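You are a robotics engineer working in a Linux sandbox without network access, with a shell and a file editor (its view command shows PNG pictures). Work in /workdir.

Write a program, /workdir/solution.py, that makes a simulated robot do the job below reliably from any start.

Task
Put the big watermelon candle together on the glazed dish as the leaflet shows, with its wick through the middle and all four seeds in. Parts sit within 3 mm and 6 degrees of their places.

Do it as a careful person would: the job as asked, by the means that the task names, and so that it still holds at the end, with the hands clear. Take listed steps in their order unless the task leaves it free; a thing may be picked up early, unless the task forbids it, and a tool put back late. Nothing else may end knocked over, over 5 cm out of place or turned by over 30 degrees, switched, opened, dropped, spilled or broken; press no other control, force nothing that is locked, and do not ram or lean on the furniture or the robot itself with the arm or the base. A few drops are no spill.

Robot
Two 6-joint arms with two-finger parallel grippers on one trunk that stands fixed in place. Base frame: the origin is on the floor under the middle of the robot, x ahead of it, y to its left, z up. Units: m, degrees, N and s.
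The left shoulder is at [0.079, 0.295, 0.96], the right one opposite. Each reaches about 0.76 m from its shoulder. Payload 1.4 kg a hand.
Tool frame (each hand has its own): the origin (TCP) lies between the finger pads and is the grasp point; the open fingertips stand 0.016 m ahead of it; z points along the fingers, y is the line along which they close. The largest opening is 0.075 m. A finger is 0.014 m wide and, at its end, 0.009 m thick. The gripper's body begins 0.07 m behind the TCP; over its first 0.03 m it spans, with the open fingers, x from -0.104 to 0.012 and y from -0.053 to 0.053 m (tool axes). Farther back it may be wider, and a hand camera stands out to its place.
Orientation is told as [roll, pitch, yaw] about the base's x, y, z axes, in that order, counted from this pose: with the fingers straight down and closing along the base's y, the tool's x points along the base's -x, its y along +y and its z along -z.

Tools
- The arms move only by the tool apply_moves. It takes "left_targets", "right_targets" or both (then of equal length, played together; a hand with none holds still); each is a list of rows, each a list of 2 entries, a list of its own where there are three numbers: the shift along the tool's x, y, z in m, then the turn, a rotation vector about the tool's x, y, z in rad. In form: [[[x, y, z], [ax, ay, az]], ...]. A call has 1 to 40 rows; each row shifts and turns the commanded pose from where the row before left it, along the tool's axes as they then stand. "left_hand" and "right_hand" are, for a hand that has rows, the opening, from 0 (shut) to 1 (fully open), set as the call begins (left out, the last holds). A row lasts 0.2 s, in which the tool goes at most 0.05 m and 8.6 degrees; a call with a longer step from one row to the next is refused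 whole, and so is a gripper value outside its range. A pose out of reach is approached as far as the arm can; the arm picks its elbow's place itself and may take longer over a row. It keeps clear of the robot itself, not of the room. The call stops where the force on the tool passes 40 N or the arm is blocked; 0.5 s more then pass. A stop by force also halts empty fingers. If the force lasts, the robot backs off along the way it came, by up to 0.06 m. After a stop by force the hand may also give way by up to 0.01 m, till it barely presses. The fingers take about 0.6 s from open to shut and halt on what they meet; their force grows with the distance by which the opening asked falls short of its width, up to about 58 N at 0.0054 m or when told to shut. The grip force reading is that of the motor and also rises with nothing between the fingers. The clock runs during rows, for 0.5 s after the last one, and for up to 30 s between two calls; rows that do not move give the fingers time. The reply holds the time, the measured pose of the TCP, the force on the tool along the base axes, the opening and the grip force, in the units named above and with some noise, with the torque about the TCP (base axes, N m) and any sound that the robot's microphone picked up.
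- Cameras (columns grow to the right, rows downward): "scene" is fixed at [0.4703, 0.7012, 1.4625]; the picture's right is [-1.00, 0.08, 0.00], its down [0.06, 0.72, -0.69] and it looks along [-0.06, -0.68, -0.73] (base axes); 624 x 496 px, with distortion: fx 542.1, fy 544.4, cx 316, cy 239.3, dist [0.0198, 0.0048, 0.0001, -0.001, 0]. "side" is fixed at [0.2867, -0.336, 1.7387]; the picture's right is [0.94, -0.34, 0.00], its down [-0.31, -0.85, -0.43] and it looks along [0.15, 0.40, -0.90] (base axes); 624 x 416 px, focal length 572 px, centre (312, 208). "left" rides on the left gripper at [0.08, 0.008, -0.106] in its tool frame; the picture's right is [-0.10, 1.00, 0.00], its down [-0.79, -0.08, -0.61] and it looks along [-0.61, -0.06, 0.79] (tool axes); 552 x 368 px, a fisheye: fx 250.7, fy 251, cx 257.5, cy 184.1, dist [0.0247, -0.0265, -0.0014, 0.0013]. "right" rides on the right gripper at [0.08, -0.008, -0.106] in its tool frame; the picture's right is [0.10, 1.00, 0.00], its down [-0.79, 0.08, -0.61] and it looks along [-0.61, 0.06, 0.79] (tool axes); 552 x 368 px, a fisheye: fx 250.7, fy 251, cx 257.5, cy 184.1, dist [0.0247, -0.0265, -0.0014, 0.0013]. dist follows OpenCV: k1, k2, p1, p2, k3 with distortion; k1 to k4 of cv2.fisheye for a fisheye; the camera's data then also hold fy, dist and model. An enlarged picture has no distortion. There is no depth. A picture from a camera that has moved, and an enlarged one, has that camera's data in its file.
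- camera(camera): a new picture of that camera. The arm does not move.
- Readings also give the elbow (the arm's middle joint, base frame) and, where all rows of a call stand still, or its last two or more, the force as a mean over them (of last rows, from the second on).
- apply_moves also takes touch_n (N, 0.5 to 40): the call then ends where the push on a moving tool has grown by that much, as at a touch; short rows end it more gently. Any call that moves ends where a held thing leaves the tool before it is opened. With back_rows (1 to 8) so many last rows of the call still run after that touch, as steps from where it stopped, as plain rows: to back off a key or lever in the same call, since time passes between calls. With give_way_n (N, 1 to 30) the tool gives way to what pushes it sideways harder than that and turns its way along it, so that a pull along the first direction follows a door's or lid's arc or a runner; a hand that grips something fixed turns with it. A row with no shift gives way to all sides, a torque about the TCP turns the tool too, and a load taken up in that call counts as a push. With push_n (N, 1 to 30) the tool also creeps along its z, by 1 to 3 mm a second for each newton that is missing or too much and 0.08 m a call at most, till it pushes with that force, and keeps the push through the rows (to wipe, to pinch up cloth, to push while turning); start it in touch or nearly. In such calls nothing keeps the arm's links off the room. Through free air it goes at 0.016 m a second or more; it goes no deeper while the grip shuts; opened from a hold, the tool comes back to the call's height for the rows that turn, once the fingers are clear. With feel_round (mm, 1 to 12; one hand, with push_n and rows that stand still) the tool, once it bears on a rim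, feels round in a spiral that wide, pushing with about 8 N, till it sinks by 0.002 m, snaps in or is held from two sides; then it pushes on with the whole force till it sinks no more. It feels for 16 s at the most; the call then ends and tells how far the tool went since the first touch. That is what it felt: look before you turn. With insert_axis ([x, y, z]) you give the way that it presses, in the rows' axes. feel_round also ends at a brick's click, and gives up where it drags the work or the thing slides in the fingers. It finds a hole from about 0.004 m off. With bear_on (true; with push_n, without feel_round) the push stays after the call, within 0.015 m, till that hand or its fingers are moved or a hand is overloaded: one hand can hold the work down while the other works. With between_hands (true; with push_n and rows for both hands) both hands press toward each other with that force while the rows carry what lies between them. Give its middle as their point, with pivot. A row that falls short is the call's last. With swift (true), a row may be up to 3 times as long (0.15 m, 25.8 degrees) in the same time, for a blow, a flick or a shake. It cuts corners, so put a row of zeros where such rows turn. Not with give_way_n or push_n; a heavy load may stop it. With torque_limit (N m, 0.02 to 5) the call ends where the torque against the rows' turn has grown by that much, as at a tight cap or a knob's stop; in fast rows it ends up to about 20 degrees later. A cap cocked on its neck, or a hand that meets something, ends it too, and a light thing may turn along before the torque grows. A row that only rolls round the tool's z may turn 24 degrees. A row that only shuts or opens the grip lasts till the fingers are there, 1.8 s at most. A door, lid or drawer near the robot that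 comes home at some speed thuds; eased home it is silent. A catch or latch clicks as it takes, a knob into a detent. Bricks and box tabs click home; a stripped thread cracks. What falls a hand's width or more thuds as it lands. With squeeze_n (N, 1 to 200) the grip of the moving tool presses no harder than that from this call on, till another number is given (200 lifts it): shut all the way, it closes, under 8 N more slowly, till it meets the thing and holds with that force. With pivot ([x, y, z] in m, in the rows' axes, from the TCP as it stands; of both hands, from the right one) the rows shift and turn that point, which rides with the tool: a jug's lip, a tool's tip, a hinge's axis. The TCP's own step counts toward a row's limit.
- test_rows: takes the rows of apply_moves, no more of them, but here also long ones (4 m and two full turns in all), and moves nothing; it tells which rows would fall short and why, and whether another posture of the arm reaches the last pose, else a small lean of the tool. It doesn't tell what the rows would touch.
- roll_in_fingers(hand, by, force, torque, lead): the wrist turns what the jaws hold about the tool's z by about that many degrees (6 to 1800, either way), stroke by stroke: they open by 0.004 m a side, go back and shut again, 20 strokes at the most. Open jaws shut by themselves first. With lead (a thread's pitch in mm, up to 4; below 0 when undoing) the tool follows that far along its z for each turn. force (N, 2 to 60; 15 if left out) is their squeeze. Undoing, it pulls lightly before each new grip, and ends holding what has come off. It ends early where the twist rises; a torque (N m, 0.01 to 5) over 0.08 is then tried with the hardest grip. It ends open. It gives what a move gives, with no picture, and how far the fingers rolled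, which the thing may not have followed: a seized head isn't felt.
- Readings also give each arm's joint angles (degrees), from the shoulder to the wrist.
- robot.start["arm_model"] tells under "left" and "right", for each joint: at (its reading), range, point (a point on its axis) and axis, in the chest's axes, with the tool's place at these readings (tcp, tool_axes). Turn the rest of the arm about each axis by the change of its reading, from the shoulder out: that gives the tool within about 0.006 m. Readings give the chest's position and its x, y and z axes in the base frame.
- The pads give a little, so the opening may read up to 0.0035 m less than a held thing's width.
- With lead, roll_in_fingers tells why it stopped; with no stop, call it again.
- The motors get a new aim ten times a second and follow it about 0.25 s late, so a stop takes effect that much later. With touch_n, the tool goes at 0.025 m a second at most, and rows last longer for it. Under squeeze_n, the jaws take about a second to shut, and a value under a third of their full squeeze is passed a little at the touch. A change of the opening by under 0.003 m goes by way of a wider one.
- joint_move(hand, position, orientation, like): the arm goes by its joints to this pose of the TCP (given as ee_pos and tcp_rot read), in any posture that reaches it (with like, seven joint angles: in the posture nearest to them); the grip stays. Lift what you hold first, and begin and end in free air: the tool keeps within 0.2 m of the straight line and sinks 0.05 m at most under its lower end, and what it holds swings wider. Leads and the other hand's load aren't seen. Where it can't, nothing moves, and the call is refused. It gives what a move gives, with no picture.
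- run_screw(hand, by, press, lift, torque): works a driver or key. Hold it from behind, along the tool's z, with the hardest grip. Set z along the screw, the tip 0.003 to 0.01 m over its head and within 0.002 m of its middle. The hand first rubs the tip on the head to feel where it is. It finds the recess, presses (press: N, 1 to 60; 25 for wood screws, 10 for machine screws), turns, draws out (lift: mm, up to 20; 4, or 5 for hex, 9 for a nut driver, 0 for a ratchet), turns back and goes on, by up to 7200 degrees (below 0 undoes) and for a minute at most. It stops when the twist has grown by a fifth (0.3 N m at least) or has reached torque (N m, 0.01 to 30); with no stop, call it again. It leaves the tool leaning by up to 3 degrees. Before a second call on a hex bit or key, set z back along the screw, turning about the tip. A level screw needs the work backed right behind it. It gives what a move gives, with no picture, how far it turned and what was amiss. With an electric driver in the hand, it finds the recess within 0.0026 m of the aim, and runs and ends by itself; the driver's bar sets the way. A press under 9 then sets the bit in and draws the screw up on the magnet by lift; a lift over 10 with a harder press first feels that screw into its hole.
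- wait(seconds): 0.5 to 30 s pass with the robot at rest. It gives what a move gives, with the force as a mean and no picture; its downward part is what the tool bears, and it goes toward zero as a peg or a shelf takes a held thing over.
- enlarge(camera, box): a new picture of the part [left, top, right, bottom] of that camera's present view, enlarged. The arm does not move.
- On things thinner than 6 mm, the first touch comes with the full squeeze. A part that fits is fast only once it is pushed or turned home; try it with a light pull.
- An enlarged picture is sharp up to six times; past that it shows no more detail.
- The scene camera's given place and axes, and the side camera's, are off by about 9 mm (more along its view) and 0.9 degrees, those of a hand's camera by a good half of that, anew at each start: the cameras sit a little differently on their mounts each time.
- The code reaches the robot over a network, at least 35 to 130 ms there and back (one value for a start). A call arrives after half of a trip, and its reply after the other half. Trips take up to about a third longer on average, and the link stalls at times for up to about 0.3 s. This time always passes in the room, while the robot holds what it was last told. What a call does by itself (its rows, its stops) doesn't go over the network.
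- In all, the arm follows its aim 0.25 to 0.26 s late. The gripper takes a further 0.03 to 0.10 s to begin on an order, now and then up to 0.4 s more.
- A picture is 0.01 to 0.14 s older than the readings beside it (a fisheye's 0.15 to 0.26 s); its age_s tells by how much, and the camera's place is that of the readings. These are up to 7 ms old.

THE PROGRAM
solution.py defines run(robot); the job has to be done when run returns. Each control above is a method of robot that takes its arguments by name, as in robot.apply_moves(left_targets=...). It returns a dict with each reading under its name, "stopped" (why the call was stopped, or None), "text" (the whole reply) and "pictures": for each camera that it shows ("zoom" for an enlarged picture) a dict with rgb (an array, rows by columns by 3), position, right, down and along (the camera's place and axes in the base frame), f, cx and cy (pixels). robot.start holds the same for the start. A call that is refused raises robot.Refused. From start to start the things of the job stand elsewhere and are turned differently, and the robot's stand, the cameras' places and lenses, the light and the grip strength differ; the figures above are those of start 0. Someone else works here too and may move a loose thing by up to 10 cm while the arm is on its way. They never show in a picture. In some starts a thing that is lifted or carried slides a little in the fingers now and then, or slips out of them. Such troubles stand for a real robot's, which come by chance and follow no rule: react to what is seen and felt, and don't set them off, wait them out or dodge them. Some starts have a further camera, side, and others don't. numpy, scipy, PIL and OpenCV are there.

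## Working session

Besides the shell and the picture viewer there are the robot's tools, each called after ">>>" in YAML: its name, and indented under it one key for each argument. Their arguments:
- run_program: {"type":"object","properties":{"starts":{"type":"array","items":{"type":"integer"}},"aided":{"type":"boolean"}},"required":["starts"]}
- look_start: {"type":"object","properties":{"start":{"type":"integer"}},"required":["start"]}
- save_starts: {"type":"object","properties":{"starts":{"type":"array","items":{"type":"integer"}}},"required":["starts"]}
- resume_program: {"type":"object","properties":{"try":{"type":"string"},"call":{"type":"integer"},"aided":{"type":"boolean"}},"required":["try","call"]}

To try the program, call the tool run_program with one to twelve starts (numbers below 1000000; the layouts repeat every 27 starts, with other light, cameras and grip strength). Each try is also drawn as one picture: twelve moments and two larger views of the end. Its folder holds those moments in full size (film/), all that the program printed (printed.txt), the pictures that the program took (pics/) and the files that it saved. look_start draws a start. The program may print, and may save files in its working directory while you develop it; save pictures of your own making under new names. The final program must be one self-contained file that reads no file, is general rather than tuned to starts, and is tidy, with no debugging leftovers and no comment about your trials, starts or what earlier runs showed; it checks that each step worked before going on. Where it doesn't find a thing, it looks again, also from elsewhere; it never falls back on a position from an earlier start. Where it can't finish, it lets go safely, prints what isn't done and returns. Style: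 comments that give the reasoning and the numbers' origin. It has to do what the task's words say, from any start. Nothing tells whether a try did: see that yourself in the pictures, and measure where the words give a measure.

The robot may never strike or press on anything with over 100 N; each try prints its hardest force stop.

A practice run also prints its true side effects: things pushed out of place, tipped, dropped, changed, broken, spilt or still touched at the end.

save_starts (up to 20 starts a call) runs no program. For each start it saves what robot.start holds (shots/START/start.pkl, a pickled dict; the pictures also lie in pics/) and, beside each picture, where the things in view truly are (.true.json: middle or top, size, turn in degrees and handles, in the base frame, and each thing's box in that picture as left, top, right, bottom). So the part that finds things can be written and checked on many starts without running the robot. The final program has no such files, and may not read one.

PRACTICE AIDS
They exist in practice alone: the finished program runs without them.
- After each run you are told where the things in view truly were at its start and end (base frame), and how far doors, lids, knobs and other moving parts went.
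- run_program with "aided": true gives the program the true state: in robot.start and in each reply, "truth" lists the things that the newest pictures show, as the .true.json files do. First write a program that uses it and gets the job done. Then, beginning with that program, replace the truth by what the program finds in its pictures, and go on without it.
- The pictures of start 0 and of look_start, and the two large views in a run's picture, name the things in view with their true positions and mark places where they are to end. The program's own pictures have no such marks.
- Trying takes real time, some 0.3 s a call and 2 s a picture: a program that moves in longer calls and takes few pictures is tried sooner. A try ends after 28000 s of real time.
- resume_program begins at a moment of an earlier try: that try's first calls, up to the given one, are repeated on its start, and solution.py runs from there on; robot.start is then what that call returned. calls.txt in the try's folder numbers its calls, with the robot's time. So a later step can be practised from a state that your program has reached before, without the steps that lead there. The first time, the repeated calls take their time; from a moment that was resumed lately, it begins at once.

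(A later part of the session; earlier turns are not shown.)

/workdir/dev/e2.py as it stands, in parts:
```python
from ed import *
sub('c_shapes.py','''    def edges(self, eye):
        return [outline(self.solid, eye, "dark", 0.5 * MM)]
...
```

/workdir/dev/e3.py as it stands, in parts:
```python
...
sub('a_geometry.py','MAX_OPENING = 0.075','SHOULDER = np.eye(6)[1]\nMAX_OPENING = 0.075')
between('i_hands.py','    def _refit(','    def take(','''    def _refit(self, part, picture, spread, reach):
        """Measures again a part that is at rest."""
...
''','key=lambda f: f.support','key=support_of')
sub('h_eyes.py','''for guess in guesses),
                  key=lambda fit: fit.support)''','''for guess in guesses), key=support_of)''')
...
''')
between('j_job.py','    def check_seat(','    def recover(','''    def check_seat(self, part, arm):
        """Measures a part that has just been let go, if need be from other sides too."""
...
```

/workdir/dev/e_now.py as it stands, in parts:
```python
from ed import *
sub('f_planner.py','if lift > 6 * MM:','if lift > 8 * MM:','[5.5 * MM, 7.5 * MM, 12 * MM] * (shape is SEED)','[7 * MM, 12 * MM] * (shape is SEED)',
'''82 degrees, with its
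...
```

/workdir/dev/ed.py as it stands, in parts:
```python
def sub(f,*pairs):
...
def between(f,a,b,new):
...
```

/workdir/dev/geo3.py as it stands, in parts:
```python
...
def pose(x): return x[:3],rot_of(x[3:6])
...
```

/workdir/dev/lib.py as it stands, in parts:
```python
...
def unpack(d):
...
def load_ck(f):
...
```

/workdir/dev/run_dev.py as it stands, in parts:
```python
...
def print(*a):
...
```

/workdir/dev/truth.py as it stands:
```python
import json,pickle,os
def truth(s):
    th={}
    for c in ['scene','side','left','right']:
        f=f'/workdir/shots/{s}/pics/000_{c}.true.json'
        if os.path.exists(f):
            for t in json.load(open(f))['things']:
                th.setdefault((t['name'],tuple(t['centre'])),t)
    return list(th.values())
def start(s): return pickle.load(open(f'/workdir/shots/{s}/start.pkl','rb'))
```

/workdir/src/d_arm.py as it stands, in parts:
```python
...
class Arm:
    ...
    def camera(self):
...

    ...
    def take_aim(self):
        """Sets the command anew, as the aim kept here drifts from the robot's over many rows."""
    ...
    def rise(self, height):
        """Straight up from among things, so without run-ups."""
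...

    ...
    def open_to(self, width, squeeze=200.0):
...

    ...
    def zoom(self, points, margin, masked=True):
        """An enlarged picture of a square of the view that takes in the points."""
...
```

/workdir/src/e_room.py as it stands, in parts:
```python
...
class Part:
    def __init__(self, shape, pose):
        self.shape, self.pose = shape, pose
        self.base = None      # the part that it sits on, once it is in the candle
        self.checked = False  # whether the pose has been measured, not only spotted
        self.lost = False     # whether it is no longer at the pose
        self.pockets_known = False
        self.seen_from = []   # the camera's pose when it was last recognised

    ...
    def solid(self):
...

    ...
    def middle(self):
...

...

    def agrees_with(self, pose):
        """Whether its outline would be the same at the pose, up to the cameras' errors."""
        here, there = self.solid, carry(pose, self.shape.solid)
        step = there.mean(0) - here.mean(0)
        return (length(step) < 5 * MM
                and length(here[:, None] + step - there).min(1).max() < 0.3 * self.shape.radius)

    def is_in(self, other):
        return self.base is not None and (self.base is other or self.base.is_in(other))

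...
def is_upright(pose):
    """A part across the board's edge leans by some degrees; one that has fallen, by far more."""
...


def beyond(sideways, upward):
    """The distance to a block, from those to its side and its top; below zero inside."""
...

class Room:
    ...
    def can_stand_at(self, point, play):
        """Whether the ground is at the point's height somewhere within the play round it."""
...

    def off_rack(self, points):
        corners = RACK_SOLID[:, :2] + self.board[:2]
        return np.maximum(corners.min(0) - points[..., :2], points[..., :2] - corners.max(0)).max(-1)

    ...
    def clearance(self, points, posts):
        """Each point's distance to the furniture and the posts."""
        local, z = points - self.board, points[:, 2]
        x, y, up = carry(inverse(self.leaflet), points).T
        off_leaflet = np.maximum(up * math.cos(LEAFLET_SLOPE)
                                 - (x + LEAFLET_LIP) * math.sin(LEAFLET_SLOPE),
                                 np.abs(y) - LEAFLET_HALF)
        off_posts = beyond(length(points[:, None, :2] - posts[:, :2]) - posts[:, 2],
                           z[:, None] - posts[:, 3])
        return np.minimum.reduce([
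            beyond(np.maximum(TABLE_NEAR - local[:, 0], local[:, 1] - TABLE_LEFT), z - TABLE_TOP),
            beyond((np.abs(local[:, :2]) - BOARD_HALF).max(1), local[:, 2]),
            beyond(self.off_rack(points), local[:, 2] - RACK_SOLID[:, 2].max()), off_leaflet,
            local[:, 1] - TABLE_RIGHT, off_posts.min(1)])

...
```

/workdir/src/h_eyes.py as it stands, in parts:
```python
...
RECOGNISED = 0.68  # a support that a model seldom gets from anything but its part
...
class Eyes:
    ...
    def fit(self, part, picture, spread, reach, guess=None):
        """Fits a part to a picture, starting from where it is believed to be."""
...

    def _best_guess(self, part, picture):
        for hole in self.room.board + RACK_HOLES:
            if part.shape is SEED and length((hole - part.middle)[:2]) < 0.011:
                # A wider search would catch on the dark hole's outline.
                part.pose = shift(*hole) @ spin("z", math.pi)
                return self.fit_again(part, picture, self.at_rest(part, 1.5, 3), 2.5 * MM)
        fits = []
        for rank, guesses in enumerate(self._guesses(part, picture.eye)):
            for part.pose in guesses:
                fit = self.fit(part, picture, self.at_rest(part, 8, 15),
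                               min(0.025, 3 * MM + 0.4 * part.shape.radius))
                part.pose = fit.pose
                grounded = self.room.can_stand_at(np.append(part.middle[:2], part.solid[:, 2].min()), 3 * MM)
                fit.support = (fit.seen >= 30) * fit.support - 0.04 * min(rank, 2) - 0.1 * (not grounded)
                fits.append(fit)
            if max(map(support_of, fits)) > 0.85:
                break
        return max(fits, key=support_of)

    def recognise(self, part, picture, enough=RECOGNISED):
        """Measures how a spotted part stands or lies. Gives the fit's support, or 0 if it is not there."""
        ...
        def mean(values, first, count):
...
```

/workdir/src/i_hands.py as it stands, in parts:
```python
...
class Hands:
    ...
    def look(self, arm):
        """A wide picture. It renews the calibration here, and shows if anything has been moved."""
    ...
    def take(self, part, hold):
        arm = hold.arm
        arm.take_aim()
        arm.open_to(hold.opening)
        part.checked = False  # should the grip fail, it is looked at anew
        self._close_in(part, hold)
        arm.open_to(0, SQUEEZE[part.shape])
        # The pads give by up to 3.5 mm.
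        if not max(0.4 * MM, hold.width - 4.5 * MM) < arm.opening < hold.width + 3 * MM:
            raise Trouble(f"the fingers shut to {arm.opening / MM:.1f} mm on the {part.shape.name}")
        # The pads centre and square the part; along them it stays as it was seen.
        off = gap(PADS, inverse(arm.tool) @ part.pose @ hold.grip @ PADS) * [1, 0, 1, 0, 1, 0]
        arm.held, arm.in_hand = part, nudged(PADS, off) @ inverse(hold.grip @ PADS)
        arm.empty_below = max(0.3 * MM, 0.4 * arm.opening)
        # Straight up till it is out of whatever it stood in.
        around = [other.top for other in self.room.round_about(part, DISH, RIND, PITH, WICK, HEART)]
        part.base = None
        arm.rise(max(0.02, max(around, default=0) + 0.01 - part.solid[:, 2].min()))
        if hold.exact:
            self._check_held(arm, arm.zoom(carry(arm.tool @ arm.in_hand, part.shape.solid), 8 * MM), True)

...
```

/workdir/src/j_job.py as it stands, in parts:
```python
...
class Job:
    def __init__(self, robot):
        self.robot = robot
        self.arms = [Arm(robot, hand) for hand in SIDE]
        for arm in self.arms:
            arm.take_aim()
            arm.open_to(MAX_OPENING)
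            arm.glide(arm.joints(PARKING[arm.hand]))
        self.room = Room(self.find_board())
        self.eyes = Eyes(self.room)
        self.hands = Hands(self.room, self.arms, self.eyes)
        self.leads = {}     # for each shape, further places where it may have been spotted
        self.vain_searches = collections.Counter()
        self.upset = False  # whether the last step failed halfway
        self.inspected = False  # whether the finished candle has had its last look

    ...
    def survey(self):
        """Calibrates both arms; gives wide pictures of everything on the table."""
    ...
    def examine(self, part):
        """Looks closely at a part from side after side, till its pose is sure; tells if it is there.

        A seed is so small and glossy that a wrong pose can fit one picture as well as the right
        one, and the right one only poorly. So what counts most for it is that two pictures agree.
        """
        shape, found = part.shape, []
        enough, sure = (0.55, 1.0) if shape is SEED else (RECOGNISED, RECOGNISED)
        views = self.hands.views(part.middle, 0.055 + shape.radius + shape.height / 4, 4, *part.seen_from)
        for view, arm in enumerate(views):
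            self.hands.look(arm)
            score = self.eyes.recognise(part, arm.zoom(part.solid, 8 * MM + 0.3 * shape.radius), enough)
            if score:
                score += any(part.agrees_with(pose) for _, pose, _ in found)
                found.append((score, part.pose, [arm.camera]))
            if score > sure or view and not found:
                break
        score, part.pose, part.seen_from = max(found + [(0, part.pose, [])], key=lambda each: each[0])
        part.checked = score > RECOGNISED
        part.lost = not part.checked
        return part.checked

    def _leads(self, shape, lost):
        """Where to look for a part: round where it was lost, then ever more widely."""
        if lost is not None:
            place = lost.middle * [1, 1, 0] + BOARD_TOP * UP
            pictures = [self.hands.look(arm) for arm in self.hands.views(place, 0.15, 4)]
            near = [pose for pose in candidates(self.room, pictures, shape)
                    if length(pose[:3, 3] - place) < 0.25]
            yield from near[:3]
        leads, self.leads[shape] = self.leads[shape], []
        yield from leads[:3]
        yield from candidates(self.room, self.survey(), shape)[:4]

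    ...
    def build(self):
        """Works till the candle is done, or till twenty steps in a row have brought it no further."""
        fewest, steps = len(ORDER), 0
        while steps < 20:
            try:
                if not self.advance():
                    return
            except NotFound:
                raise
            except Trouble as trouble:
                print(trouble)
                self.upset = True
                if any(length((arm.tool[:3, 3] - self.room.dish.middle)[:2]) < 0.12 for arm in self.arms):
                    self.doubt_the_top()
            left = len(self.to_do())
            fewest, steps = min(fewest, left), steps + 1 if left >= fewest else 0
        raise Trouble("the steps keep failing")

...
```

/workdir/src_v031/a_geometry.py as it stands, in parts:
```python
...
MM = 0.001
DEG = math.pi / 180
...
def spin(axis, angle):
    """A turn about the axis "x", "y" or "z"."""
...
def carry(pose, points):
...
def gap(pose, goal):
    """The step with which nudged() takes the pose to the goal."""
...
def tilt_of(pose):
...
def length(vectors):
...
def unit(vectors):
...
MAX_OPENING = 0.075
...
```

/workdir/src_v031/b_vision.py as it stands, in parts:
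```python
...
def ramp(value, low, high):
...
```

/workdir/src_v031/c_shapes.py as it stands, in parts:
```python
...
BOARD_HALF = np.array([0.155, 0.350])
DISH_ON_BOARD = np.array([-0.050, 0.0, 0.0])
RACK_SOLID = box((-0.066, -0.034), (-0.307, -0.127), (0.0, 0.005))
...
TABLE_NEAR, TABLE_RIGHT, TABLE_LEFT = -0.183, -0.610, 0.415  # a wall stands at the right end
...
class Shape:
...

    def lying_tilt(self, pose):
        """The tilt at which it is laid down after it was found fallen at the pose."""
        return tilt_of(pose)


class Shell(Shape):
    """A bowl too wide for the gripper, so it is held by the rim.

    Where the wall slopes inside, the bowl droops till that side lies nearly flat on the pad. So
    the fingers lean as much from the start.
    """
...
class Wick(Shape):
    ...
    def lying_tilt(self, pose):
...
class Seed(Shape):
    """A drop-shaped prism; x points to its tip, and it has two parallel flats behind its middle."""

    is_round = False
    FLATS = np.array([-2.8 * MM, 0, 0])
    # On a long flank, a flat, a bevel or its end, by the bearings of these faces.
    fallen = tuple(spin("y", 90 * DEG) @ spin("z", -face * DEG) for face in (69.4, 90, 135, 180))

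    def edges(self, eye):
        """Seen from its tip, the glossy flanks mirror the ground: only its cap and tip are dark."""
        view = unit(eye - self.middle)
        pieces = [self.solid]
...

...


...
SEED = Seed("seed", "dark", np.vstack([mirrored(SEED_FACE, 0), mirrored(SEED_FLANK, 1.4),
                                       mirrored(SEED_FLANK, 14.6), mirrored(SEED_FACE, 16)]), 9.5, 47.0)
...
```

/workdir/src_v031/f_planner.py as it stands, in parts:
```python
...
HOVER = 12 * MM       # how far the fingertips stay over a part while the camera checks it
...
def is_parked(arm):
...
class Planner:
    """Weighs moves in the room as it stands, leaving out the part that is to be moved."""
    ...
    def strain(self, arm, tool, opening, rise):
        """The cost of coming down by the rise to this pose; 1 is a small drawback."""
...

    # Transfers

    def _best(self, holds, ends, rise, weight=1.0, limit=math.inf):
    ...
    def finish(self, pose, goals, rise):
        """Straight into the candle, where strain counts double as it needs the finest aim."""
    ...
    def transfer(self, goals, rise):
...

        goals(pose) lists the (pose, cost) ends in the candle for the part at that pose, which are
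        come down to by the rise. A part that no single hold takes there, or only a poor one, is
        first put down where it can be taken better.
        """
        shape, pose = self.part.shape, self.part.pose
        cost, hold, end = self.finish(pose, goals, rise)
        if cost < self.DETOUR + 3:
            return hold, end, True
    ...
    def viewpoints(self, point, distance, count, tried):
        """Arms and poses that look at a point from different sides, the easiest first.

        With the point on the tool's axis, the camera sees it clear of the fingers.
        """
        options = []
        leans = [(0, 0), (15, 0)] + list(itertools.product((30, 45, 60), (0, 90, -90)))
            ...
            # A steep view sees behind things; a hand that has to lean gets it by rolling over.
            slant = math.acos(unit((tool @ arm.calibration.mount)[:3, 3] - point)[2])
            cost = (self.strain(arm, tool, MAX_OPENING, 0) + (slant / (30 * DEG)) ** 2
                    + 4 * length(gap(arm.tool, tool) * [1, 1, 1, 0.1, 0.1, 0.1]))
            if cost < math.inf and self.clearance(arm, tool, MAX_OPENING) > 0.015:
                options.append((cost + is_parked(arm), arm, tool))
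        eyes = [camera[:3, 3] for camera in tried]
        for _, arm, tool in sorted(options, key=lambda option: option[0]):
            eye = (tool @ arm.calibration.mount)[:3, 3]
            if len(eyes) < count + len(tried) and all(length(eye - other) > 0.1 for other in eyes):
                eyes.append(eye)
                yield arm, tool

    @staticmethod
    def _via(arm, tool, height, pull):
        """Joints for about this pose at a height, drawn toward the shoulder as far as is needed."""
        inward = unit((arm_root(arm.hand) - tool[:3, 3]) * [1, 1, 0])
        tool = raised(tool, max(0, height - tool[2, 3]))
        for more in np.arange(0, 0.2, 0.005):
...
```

```bash
cd /workdir; cat dev/rs2.py; ls runs/033_start64/ | grep -i "recognise.jpg" | head -40; cat runs/033_start64/printed.txt; ls runs | tr '\n' ' '; du -sh runs; df -h /workdir | tail -1
```

```text
from lib import *
import os,time
half=int(sys.argv[1]); n=0; cases=[]
for R in sorted(glob.glob('/workdir/runs/03[1-9]*')):
    if not os.path.exists(R+'/survey.pkl'): continue
    S=pickle.load(open(R+'/survey.pkl','rb'))
    d=S['board']+DISH_ON_BOARD-[t['centre'] for t in S['truth'] if 'dish' in t['name']][0]; d[2]=0
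    cks=sorted(glob.glob(R+'/ck_*.pkl'))
    for f in sorted(glob.glob(R+'/fit_*seed_recognise.pkl')): cases.append((R,d,cks,f))
res=[]
for R,d,cks,f in cases[half::2]:
    F=pickle.load(open(f,'rb')); call=os.path.basename(f)[4:8]
    T=[t for t in F['truth'] or [] if 'seed' in t['name']]
    if not T: continue
    mid=carry(F['guess'],SEED.middle); t=min(T,key=lambda t:length(np.array(t['centre'])+d-mid))
    there=length(np.array(t['centre'])+d-mid)<0.03
    ck=[c for c in cks if os.path.basename(c)[3:7]<=call][-1]
    room=load_ck(ck)[0].room
    room.parts=[p for p in room.parts if p.shape is not SEED or p.base or length(p.middle-mid)>0.025]
    out=[]
    for off in ([0,0,0],[0.009*math.cos(len(res)),0.009*math.sin(len(res)),0]):
        part=Part(SEED,shift(*off)@F['guess']); room.parts.append(part); t0=time.time()
        s=Eyes(room).recognise(part,unpack(F['pics'][0])); room.parts.remove(part)
        e=(np.array(t['centre'])+d-part.middle)/MM
        up=is_upright(part.pose); tup=t['tilt']<20 or t['tilt']>160
        yaw=wrapped(bearing(part.pose[:,0])/DEG-t['yaw']-180,360) if up and tup else 0
        bad=(up!=tup) or abs(yaw)>12 or length(e)>6
        out.append(('none' if not s else 'BAD' if bad else 'ok',round(s,2),round(time.time()-t0,1)))
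    res.append((there,out[0][0],out[1][0]))
    if (out[0][0],out[1][0])!=(('ok','ok') if there else ('none','none')): print(os.path.basename(R),call,there,F['ok'],out)
print(collections.Counter(res))
fit_0051_0040_rind_recognise.jpg
fit_0051_0041_heart_recognise.jpg
fit_0051_0042_pith_recognise.jpg
fit_0122_0064_wick_recognise.jpg
fit_0186_0218_seed_recognise.jpg
fit_0205_0348_seed_recognise.jpg
fit_0210_0529_seed_recognise.jpg
fit_0213_0651_seed_recognise.jpg
fit_0219_0676_seed_recognise.jpg
fit_0224_1037_seed_recognise.jpg
fit_0229_1062_seed_recognise.jpg
fit_0233_1207_seed_recognise.jpg
fit_0238_1353_seed_recognise.jpg
fit_0243_1594_seed_recognise.jpg
fit_0247_1607_seed_recognise.jpg
fit_0252_1788_seed_recognise.jpg
fit_0257_1813_seed_recognise.jpg
fit_0260_1826_seed_recognise.jpg
fit_0342_1864_seed_recognise.jpg
fit_0348_1878_seed_recognise.jpg
fit_0403_2026_seed_recognise.jpg
fit_0406_2039_seed_recognise.jpg
fit_0462_2244_seed_recognise.jpg
fit_0467_2605_seed_recognise.jpg
fit_0472_2966_seed_recognise.jpg
fit_0487_3214_seed_recognise.jpg
fit_0493_3395_seed_recognise.jpg
fit_0505_3473_seed_recognise.jpg
fit_0510_3487_seed_recognise.jpg
fit_0537_3611_seed_recognise.jpg
fit_0543_3625_seed_recognise.jpg
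386 the seed stops 6 mm short of its place
453 the seed is not where it was seen
478 the fingers have no room round the seed as it is now seen
577 left: []
003_start0 004_start0 005_start0 005_start1 005_start2 006_start14 006_start7 007_start17 007_start20 007_start4 008_start19 009_start17 009_start4 010_start17 010_start4 011_start0 011_start11 011_start14 011_start16 011_start22 011_start23 011_start24 011_start3 011_start8 011_start9 012_start1 012_start4 013_start1 014_start1 015_start1 016_start1 017_start1 017_start3 018_start3 019_start1 019_start24 019_start3 019_start4 020_start1 021_start1 022_start1 022_start24 022_start3 022_start4 022_start5 022_start6 023_start1 023_start24 023_start3 023_start5 023_start6 024_start14 024_start15 024_start22 024_start25 024_start26 024_start9 025_start22 025_start26 026_start0 026_start2 026_start22 026_start4 027_start2 028_start0 028_start2 028_start22 028_start4 029_start2 030_start2 031_start10 031_start11 031_start12 031_start13 031_start16 031_start17 031_start18 031_start19 031_start20 031_start21 031_start7 031_start8 032_start36 032_start38 032_start41 032_start42 032_start49 032_start50 032_start52 032_start53 033_start55 033_start57 033_start59 033_start60 033_start61 033_start64 033_start65 033_start70 033_start76 033_start78 6.2G	runs
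/dev/vda        252G  7.9G   74G  10% /
```

```bash
cd /workdir/dev; cat > rs3.py <<'E'
from lib import *
import os,time
for R in sys.argv[1:]:
    S=pickle.load(open(R+'/survey.pkl','rb'))
    d=S['board']+DISH_ON_BOARD-[t['centre'] for t in S['truth'] if 'dish' in t['name']][0]; d[2]=0
    cks=sorted(glob.glob(R+'/ck_*.pkl'))
    for f in sorted(glob.glob(R+'/fit_*seed_recognise.pkl')):
        F=pickle.load(open(f,'rb')); call=os.path.basename(f)[4:8]
        T=[t for t in F['truth'] or [] if 'seed' in t['name']]
        mid=carry(F['guess'],SEED.middle); t=min(T,key=lambda t:length(np.array(t['centre'])+d-mid))
        c=np.array(t['centre'])+d
        edge=(np.abs(c[:2]-S['board'][:2])-BOARD_HALF).max()
        if abs(edge)>0.02: continue
        ck=[c for c in cks if os.path.basename(c)[3:7]<=call][-1]
        room=load_ck(ck)[0].room
        room.parts=[p for p in room.parts if p.shape is not SEED or p.base or length(p.middle-mid)>0.025]
        part=Part(SEED,F['guess']); room.parts.append(part); pic=unpack(F['pics'][0])
        s=Eyes(room).recognise(part,pic,0.55)
        print(os.path.basename(R),call,'edge %.0f'%(edge/MM),'tilt',t['tilt'],'was %.2f'%F['ok'],(carry(F['pose'],SEED.middle)-c)/MM,'now %.2f'%s,(part.middle-c)/MM,'t%.0f'%(tilt_of(part.pose)/DEG),'eye',(pic.eye-c)/MM)
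E
export OMP_NUM_THREADS=1; python3 rs3.py ../runs/033_start64 ../runs/031_start10 > /tmp/a.txt & python3 rs3.py ../runs/031_start11 ../runs/032_start38 ../runs/033_start65 ../runs/032_start53 ../runs/032_start49 ../runs/033_start76 > /tmp/b.txt; wait; cat /tmp/a.txt /tmp/b.txt
```

```text
033_start64 0219 edge -4 tilt 0 was 1.00 [ 5.35 -0.53 -9.01] now 0.97 [ 5.45 -5.47 -8.89] t1 eye [-83.84  83.71 135.37]
033_start64 0224 edge -4 tilt 0 was 0.76 [-0.7   1.52 -0.01] now 0.90 [ 3.2   8.95 -8.95] t1 eye [-71.4  -86.56 142.99]
033_start64 0229 edge -4 tilt 0 was 1.00 [-2.98 -0.3  -0.04] now 0.85 [-2.92 -0.81  0.17] t0 eye [-175.     -8.64   51.16]
033_start64 0233 edge -4 tilt 0 was 0.92 [ 3.89  8.04 -8.99] now 0.93 [ 3.86  7.77 -8.96] t0 eye [-81.37 -85.23 153.33]
033_start64 0238 edge -4 tilt 0 was 0.92 [-0.99 -0.41  0.04] now 0.91 [-1.01 -0.39  0.06] t1 eye [-94.88  86.22 143.67]
033_start64 0243 edge -4 tilt 0 was 0.84 [-2.74  0.14  0.17] now 0.83 [-3.04  0.13  0.24] t0 eye [-185.36   -8.2    59.74]
031_start10 0252 edge -4 tilt 0 was 1.00 [ 3.28  7.18 -8.98] now 0.88 [ 3.25  7.1  -8.98] t0 eye [-77.63 -75.41 152.52]
031_start10 0422 edge -4 tilt 0 was 1.00 [ 3.98  5.57 -8.98] now 0.88 [ 3.99  5.83 -8.97] t1 eye [-73.51 -69.98 142.46]
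031_start10 0437 edge -4 tilt 0 was 1.00 [ 3.15  7.38 -9.  ] now 0.89 [ 3.35  8.99 -9.05] t0 eye [-73.53 -72.36 142.01]
031_start10 0462 edge -4 tilt 0 was 0.00 [ 19.57  13.87 -10.48] now 0.92 [-0.59 -0.04 -0.04] t2 eye [-76.81  90.64 130.5 ]
031_start10 0468 edge -4 tilt 0 was 0.00 [ 19.57  13.87 -10.48] now 1.00 [-1.79  2.5  -0.02] t0 eye [ -9.12 -91.45 138.51]
031_start10 0481 edge -4 tilt 0 was 1.00 [-1.73  2.66  0.07] now 0.82 [-1.73  2.66  0.07] t0 eye [-160.23   78.4    64.88]
031_start11 0212 edge 13 tilt 0 was 1.00 [0.86 2.05 0.03] now 0.79 [0.86 2.04 0.03] t1 eye [ 11.72 -84.42 185.83]
031_start11 0217 edge 10 tilt 0 was 1.00 [-8.65 -1.29 -0.63] now 0.71 [-1.42  0.88  0.06] t1 eye [ -27.78 -114.25  166.64]
032_start38 0175 edge 13 tilt 0 was 1.00 [0.92 1.47 0.03] now 0.79 [0.92 1.46 0.03] t1 eye [  8.96 -76.66 174.76]
032_start38 0180 edge 10 tilt 0 was 1.00 [-8.52 -1.74 -0.71] now 0.69 [-8.47 -1.65 -0.74] t90 eye [ -28.91 -108.42  155.01]
033_start65 0194 edge 13 tilt 0 was 0.77 [ 1.77  1.69 -0.02] now 0.77 [ 1.77  1.69 -0.03] t1 eye [-76.06  -8.95 172.3 ]
033_start65 0197 edge 13 tilt 0 was 0.76 [0.2  1.3  0.03] now 0.73 [ 0.27  1.3  -0.  ] t1 eye [-12.8   76.43 171.94]
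033_start65 0202 edge 10 tilt 0 was 0.74 [-0.59  0.43 -0.  ] now 0.74 [-0.59  0.42 -0.01] t1 eye [ -29.15 -106.31  156.81]
033_start65 0207 edge 10 tilt 0 was 1.00 [-1.09  0.13  0.01] now 1.00 [-1.08  0.12  0.01] t1 eye [-122.53   17.06  144.07]
033_start65 0319 edge -18 tilt 0 was 0.96 [ 0.75  0.68 -0.02] now 0.96 [ 0.75  0.68 -0.01] t1 eye [ 11.24 -74.39 171.36]
033_start65 0324 edge -18 tilt 0 was 0.96 [ 0.07 -0.11 -0.02] now 0.96 [ 0.07 -0.11 -0.02] t0 eye [-74.03  -8.59 171.7 ]
032_start53 0203 edge 4 tilt 0 was 1.00 [ 0.09 -0.85 -0.04] now 0.99 [ 0.09 -0.85 -0.04] t0 eye [-81.23  73.67 148.45]
032_start53 0281 edge -20 tilt 0 was 1.00 [0.13 0.73 0.01] now 0.94 [0.13 0.73 0.01] t1 eye [  9.48 -77.77 168.41]
032_start53 0340 edge 17 tilt 0 was 1.00 [-1.52  0.08  0.16] now 0.75 [-1.52  0.09  0.16] t1 eye [-97.28  81.03 145.63]
032_start49 0182 edge -15 tilt 0 was 1.00 [ 1.08 -0.19 -0.  ] now 0.98 [ 1.08 -0.19 -0.  ] t1 eye [-59.2  -42.28 168.49]
032_start49 0195 edge 14 tilt 90 was 1.00 [-1.17  1.47  0.6 ] now 0.87 [-1.17  1.45  0.58] t93 eye [-36.03 110.32 161.72]
032_start49 0303 edge -18 tilt 0 was 1.00 [ 1.46 -0.11 -0.05] now 0.98 [ 1.46 -0.11 -0.05] t0 eye [-58.45 -42.95 170.28]
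032_start49 0389 edge -19 tilt 0 was 1.00 [ 0.71 -0.63  0.07] now 0.82 [ 0.71 -0.59  0.06] t1 eye [ -49.23 -104.73  144.35]
033_start76 0184 edge -15 tilt 0 was 0.94 [ 0.52  0.   -0.  ] now 0.95 [ 0.52  0.01 -0.01] t1 eye [-34.72 -72.73 176.7 ]
033_start76 0187 edge -15 tilt 0 was 0.98 [ 1.26 -1.16 -0.03] now 0.98 [ 1.26 -1.16 -0.03] t1 eye [-75.46  36.81 176.19]
033_start76 0208 edge 14 tilt 90 was 0.87 [-0.81  3.08  0.63] now 0.86 [-0.8   3.09  0.62] t92 eye [-34.88 111.13 150.14]
033_start76 0214 edge 14 tilt 90 was 0.94 [ 0.03  0.07 -0.11] now 0.94 [ 0.03  0.07 -0.11] t88 eye [-102.05  -83.58  147.46]
033_start76 0219 edge 14 tilt 90 was 0.81 [ 3.52 -0.11 -0.25] now 0.81 [ 3.51 -0.1  -0.25] t89 eye [-155.91  100.92   69.67]
033_start76 0291 edge -19 tilt 0 was 0.98 [ 0.66 -0.25 -0.05] now 0.98 [ 0.66 -0.25 -0.05] t1 eye [-46.34  68.78 177.04]
033_start76 0296 edge -19 tilt 0 was 0.81 [-0.08 -0.23 -0.02] now 0.80 [-0.08 -0.23 -0.02] t0 eye [-68.81 -48.1  177.08]
033_start76 0500 edge 14 tilt 90 was 0.87 [-1.59  2.77  0.58] now 0.90 [-1.6   2.76  0.59] t92 eye [-32.67 109.93 156.63]
033_start76 0506 edge 14 tilt 90 was 0.93 [-0.45 -0.78 -0.08] now 0.93 [-0.45 -0.78 -0.08] t88 eye [-105.76  -81.57  147.25]
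033_start76 0511 edge 14 tilt 90 was 0.69 [ 0.9  -1.05 -0.16] now 0.71 [ 0.84 -1.   -0.11] t90 eye [-159.92  100.09   67.3 ]
033_start76 0650 edge 19 tilt 90 was 0.84 [-1.22 -0.93  0.1 ] now 0.84 [-1.22 -0.93  0.1 ] t90 eye [-31.19 107.24 158.29]
033_start76 0656 edge 19 tilt 90 was 0.88 [-1.75  0.21  0.53] now 0.89 [-1.75  0.21  0.53] t88 eye [-102.63  -83.71  144.29]
033_start76 0670 edge 19 tilt 90 was 0.70 [0.09 3.27 3.62] now 0.70 [0.19 3.19 3.56] t89 eye [-149.12   98.72   63.1 ]
```

```bash
cd /workdir; cp -r src src_v033; cat > /tmp/e1.py <<'E'
import sys; sys.path.insert(0,'/workdir/dev')
from ed import *
sub('c_shapes.py','''    # On a long flank, a flat, a bevel or its end, by the bearings of these faces.
    fallen = tuple(spin("y", 90 * DEG) @ spin("z", -face * DEG) for face in (69.4, 90, 135, 180))''',
'''    # On a long flank, a flat, a bevel, its end or its blunt tip, by the bearings of these faces.
    fallen = tuple(spin("y", 90 * DEG) @ spin("z", -face * DEG) for face in (69.4, 90, 135, 180, 0))''',
'''    def lying_tilt(self, pose):
        """The tilt at which it is laid down after it was found fallen at the pose."""
        return tilt_of(pose)
''','''    def lying_tilt(self, pose):
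        """The tilt at which it is laid down after it was found fallen at the pose."""
        return tilt_of(pose)

    def looks_alike(self, pose, other):
        """Whether its outline is the same at two poses, up to the cameras' errors."""
        here, there = carry(pose, self.solid), carry(other, self.solid)
        step = there.mean(0) - here.mean(0)
        return length(step) < 5 * MM and length(here[:, None] + step - there).min(1).max() < 0.3 * self.radius
''',
'''    FLATS = np.array([-2.8 * MM, 0, 0])
''','''    FLATS = np.array([-2.8 * MM, 0, 0])
    NARROWEST = 7.5 * MM  # from a long flank across
''')
between('e_room.py','    def agrees_with','    def is_in(','')
sub('e_room.py','''        self.lost = False     # whether it is no longer at the pose
''','''        self.doubted = False  # whether that measure rests on too little to build with it
        self.lost = False     # whether it is no longer at the pose
''','''    def off_rack(self, points):''','''    def off_board(self, points):
        local = points - self.board
        return beyond((np.abs(local[:, :2]) - BOARD_HALF).max(1), local[:, 2])

    def off_rack(self, points):''',
'''            beyond((np.abs(local[:, :2]) - BOARD_HALF).max(1), local[:, 2]),
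            beyond(self.off_rack(points), local[:, 2] - RACK_SOLID[:, 2].max()), off_leaflet,
            local[:, 1] - TABLE_RIGHT, off_posts.min(1)])''',
'''            beyond(self.off_rack(points), local[:, 2] - RACK_SOLID[:, 2].max()),
            local[:, 1] - TABLE_RIGHT, self.off_board(points), off_leaflet, off_posts.min(1)])''')
sub('h_eyes.py','''                grounded = self.room.can_stand_at(np.append(part.middle[:2], part.solid[:, 2].min()), 3 * MM)
                fit.support = (fit.seen >= 30) * fit.support - 0.04 * min(rank, 2) - 0.1 * (not grounded)
''','''                fit.support = (fit.seen >= 30) * fit.support - 0.04 * min(rank, 2) - self._unlikely(part)
''','''    def _best_guess(self, part, picture):''','''    def _unlikely(self, part):
        """The support that a pose loses if it has no ground under it, or lies within the board."""
        grounded = self.room.can_stand_at(np.append(part.middle[:2], part.solid[:, 2].min()), 3 * MM)
        sunk = -self.room.off_board(part.solid).min() * (part.shape is SEED)  # a bigger part may lean on it
        return 0.1 * (not grounded) + 0.25 * ramp(sunk, 1.5 * MM, 4 * MM)

    def _best_guess(self, part, picture):''')
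between('j_job.py','        shape, found = part.shape, []\n','    def _leads','''        shape, found, sure = part.shape, [], []
        views = self.hands.views(part.middle, 0.055 + shape.radius + shape.height / 4, 4, *part.seen_from)
        for view, arm in enumerate(views):
            self.hands.look(arm)
            picture = arm.zoom(part.solid, 8 * MM + 0.3 * shape.radius)
            support = self.eyes.recognise(part, picture, 0.55 if shape is SEED else RECOGNISED)
            if support:
                alike = [each for each in found if shape.looks_alike(each[1], part.pose)]
                found.append((support, part.pose, [arm.camera]))
                sure = alike + found[-1:] if alike or shape is not SEED else []
            if sure or view and not found:
                break
        support, part.pose, part.seen_from = max(sure or found or [(0, part.pose, [])], key=lambda each: each[0])
        part.checked, part.doubted = bool(sure) or support > RECOGNISED, not sure
        part.lost = not part.checked
        return part.checked

''')
sub('j_job.py','till twenty steps in a row','till forty steps in a row','while steps < 20:','while steps < 40:')
sub('f_planner.py','''        cost, hold, end = self.finish(pose, goals, rise)
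        if cost < self.DETOUR + 3:''','''        cost, hold, end = self.finish(pose, (lambda _: []) if self.part.doubted else goals, rise)
        if cost < self.DETOUR + 3:''',
'''        come down to by the rise. A part that no single hold takes there, or only a poor one, is
        first put down where it can be taken better.''','''        come down to by the rise. A part that no single hold takes there, or only a poor one, or
        whose pose is in doubt, is first put down where it can be seen and taken better.''',
'''        """Arms and poses that look at a point from different sides, the easiest first.

        With the point on the tool's axis, the camera sees it clear of the fingers.
''','''        """Arms and poses that look at a point from different sides, the easiest first.

        With the point on the tool's axis, the camera sees it clear of the fingers. Places near
        to the cameras' poses that were tried already come last.
''',
'''            slant = math.acos(unit((tool @ arm.calibration.mount)[:3, 3] - point)[2])
            cost = (self.strain(arm, tool, MAX_OPENING, 0) + (slant / (30 * DEG)) ** 2
                    + 4 * length(gap(arm.tool, tool) * [1, 1, 1, 0.1, 0.1, 0.1]))
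            if cost < math.inf and self.clearance(arm, tool, MAX_OPENING) > 0.015:
                options.append((cost + is_parked(arm), arm, tool))
        eyes = [camera[:3, 3] for camera in tried]
        for _, arm, tool in sorted(options, key=lambda option: option[0]):
            eye = (tool @ arm.calibration.mount)[:3, 3]
            if len(eyes) < count + len(tried) and all(length(eye - other) > 0.1 for other in eyes):
''','''            eye = (tool @ arm.calibration.mount)[:3, 3]
            cost = (self.strain(arm, tool, MAX_OPENING, 0) + (math.acos(unit(eye - point)[2]) / (30 * DEG)) ** 2
                    + 4 * length(gap(arm.tool, tool) * [1, 1, 1, 0.1, 0.1, 0.1]) + is_parked(arm)
                    + 4 * any(length(eye - camera[:3, 3]) < 0.08 for camera in tried))
            if cost < math.inf and self.clearance(arm, tool, MAX_OPENING) > 0.015:
                options.append((cost, arm, tool, eye))
        eyes = []
        for _, arm, tool, eye in sorted(options, key=lambda option: option[0]):
            if len(eyes) < count and all(length(eye - other) > 0.08 for other in eyes):
''','''        to the cameras' poses that were tried already come last.''','''        to the cameras' poses that were tried already count as harder.''',
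'''            for arm in self.arms:
                # What lies beside the board may leave the fingers less room.''','''            for arm in self.arms:
                # What lies beside the board may leave the fingers less room.''',
'''    # Transfers
''','''    def widened(self, hold):
        """The hold with the fingers farther open, if that costs nothing: a seed falls at a touch."""
        tool, opening = self.part.pose @ hold.grip, min(MAX_OPENING, hold.opening + 8 * MM)
        narrow, wide = (self.strain(hold.arm, tool, each, HOVER) for each in (hold.opening, opening))
        return hold._replace(opening=opening) if wide < narrow + 0.1 else hold

    # Transfers
''')
sub('i_hands.py','''        arm = hold.arm
        arm.take_aim()
        arm.open_to(hold.opening)
        part.checked = False''','''        arm, hold = hold.arm, Planner(self.room, self.arms, part).widened(hold)
        arm.take_aim()
        arm.open_to(hold.opening)
        part.checked = False''',
'''        # The pads give by up to 3.5 mm.
        if not max(0.4 * MM, hold.width - 4.5 * MM) < arm.opening < hold.width + 3 * MM:''',
'''        # The pads give by up to 3.5 mm. A lying seed may roll between them, which does no harm.
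        least = SEED.NARROWEST if part.shape is SEED and not is_upright(part.pose) else hold.width
        if not max(0.4 * MM, least - 4.5 * MM) < arm.opening < hold.width + 3 * MM:''')
E
python3 /tmp/e1.py; cd dev; export OMP_NUM_THREADS=1;  python3 rs3.py ../runs/033_start64 ../runs/031_start10 > /tmp/a.txt & python3 rs3.py ../runs/031_start11 ../runs/032_start38 ../runs/033_start65 ../runs/032_start53 ../runs/032_start49 > /tmp/b.txt; wait; cat /tmp/a.txt /tmp/b.txt | cut -c1-130
```

```text
033_start64 0219 edge -4 tilt 0 was 1.00 [ 5.35 -0.53 -9.01] now 0.95 [-0.93  0.4   0.04] t1 eye [-83.84  83.71 135.37]
033_start64 0224 edge -4 tilt 0 was 0.76 [-0.7   1.52 -0.01] now 0.97 [-1.69  3.1  -0.07] t0 eye [-71.4  -86.56 142.99]
033_start64 0229 edge -4 tilt 0 was 1.00 [-2.98 -0.3  -0.04] now 0.85 [-2.92 -0.81  0.17] t0 eye [-175.     -8.64   51.16]
033_start64 0233 edge -4 tilt 0 was 0.92 [ 3.89  8.04 -8.99] now 0.81 [ 5.56  5.55 -8.93] t0 eye [-81.37 -85.23 153.33]
033_start64 0238 edge -4 tilt 0 was 0.92 [-0.99 -0.41  0.04] now 0.91 [-1.01 -0.39  0.06] t1 eye [-94.88  86.22 143.67]
033_start64 0243 edge -4 tilt 0 was 0.84 [-2.74  0.14  0.17] now 0.83 [-3.04  0.13  0.24] t0 eye [-185.36   -8.2    59.74]
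031_start10 0252 edge -4 tilt 0 was 1.00 [ 3.28  7.18 -8.98] now 0.67 [-0.69  0.55 -0.  ] t0 eye [-77.63 -75.41 152.52]
031_start10 0422 edge -4 tilt 0 was 1.00 [ 3.98  5.57 -8.98] now 0.93 [ 0.19 -1.02 -0.04] t0 eye [-73.51 -69.98 142.46]
031_start10 0437 edge -4 tilt 0 was 1.00 [ 3.15  7.38 -9.  ] now 0.71 [-0.98  0.51  0.01] t1 eye [-73.53 -72.36 142.01]
031_start10 0462 edge -4 tilt 0 was 0.00 [ 19.57  13.87 -10.48] now 0.88 [-0.33 -0.35 -0.08] t1 eye [-76.81  90.64 130.5 ]
031_start10 0468 edge -4 tilt 0 was 0.00 [ 19.57  13.87 -10.48] now 1.00 [-1.79  2.5  -0.02] t0 eye [ -9.12 -91.45 138.51]
031_start10 0481 edge -4 tilt 0 was 1.00 [-1.73  2.66  0.07] now 0.82 [-1.73  2.66  0.07] t0 eye [-160.23   78.4    64.88]
031_start11 0212 edge 13 tilt 0 was 1.00 [0.86 2.05 0.03] now 0.79 [0.86 2.04 0.03] t1 eye [ 11.72 -84.42 185.83]
031_start11 0217 edge 10 tilt 0 was 1.00 [-8.65 -1.29 -0.63] now 0.71 [-1.42  0.88  0.06] t1 eye [ -27.78 -114.25  166.64]
032_start38 0175 edge 13 tilt 0 was 1.00 [0.92 1.47 0.03] now 0.79 [0.92 1.46 0.03] t1 eye [  8.96 -76.66 174.76]
032_start38 0180 edge 10 tilt 0 was 1.00 [-8.52 -1.74 -0.71] now 0.68 [-3.   -5.82  8.88] t1 eye [ -28.91 -108.42  155.01]
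033_start65 0194 edge 13 tilt 0 was 0.77 [ 1.77  1.69 -0.02] now 0.77 [ 1.77  1.69 -0.03] t1 eye [-76.06  -8.95 172.3 ]
033_start65 0197 edge 13 tilt 0 was 0.76 [0.2  1.3  0.03] now 0.73 [ 0.27  1.3  -0.  ] t1 eye [-12.8   76.43 171.94]
033_start65 0202 edge 10 tilt 0 was 0.74 [-0.59  0.43 -0.  ] now 0.74 [-0.59  0.42 -0.01] t1 eye [ -29.15 -106.31  156.81]
033_start65 0207 edge 10 tilt 0 was 1.00 [-1.09  0.13  0.01] now 1.00 [-1.08  0.12  0.01] t1 eye [-122.53   17.06  144.07]
033_start65 0319 edge -18 tilt 0 was 0.96 [ 0.75  0.68 -0.02] now 0.96 [ 0.75  0.68 -0.01] t1 eye [ 11.24 -74.39 171.36]
033_start65 0324 edge -18 tilt 0 was 0.96 [ 0.07 -0.11 -0.02] now 0.96 [ 0.07 -0.11 -0.02] t0 eye [-74.03  -8.59 171.7 ]
032_start53 0203 edge 4 tilt 0 was 1.00 [ 0.09 -0.85 -0.04] now 0.99 [ 0.09 -0.85 -0.04] t0 eye [-81.23  73.67 148.45]
032_start53 0281 edge -20 tilt 0 was 1.00 [0.13 0.73 0.01] now 0.94 [0.13 0.73 0.01] t1 eye [  9.48 -77.77 168.41]
032_start53 0340 edge 17 tilt 0 was 1.00 [-1.52  0.08  0.16] now 0.75 [-1.52  0.09  0.16] t1 eye [-97.28  81.03 145.63]
032_start49 0182 edge -15 tilt 0 was 1.00 [ 1.08 -0.19 -0.  ] now 0.98 [ 1.08 -0.19 -0.  ] t1 eye [-59.2  -42.28 168.49]
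032_start49 0195 edge 14 tilt 90 was 1.00 [-1.17  1.47  0.6 ] now 0.87 [-1.17  1.45  0.58] t93 eye [-36.03 110.32 161.72]
032_start49 0303 edge -18 tilt 0 was 1.00 [ 1.46 -0.11 -0.05] now 0.98 [ 1.46 -0.11 -0.05] t0 eye [-58.45 -42.95 170.28]
032_start49 0389 edge -19 tilt 0 was 1.00 [ 0.71 -0.63  0.07] now 0.82 [ 0.71 -0.59  0.06] t1 eye [ -49.23 -104.73  144.35]
```

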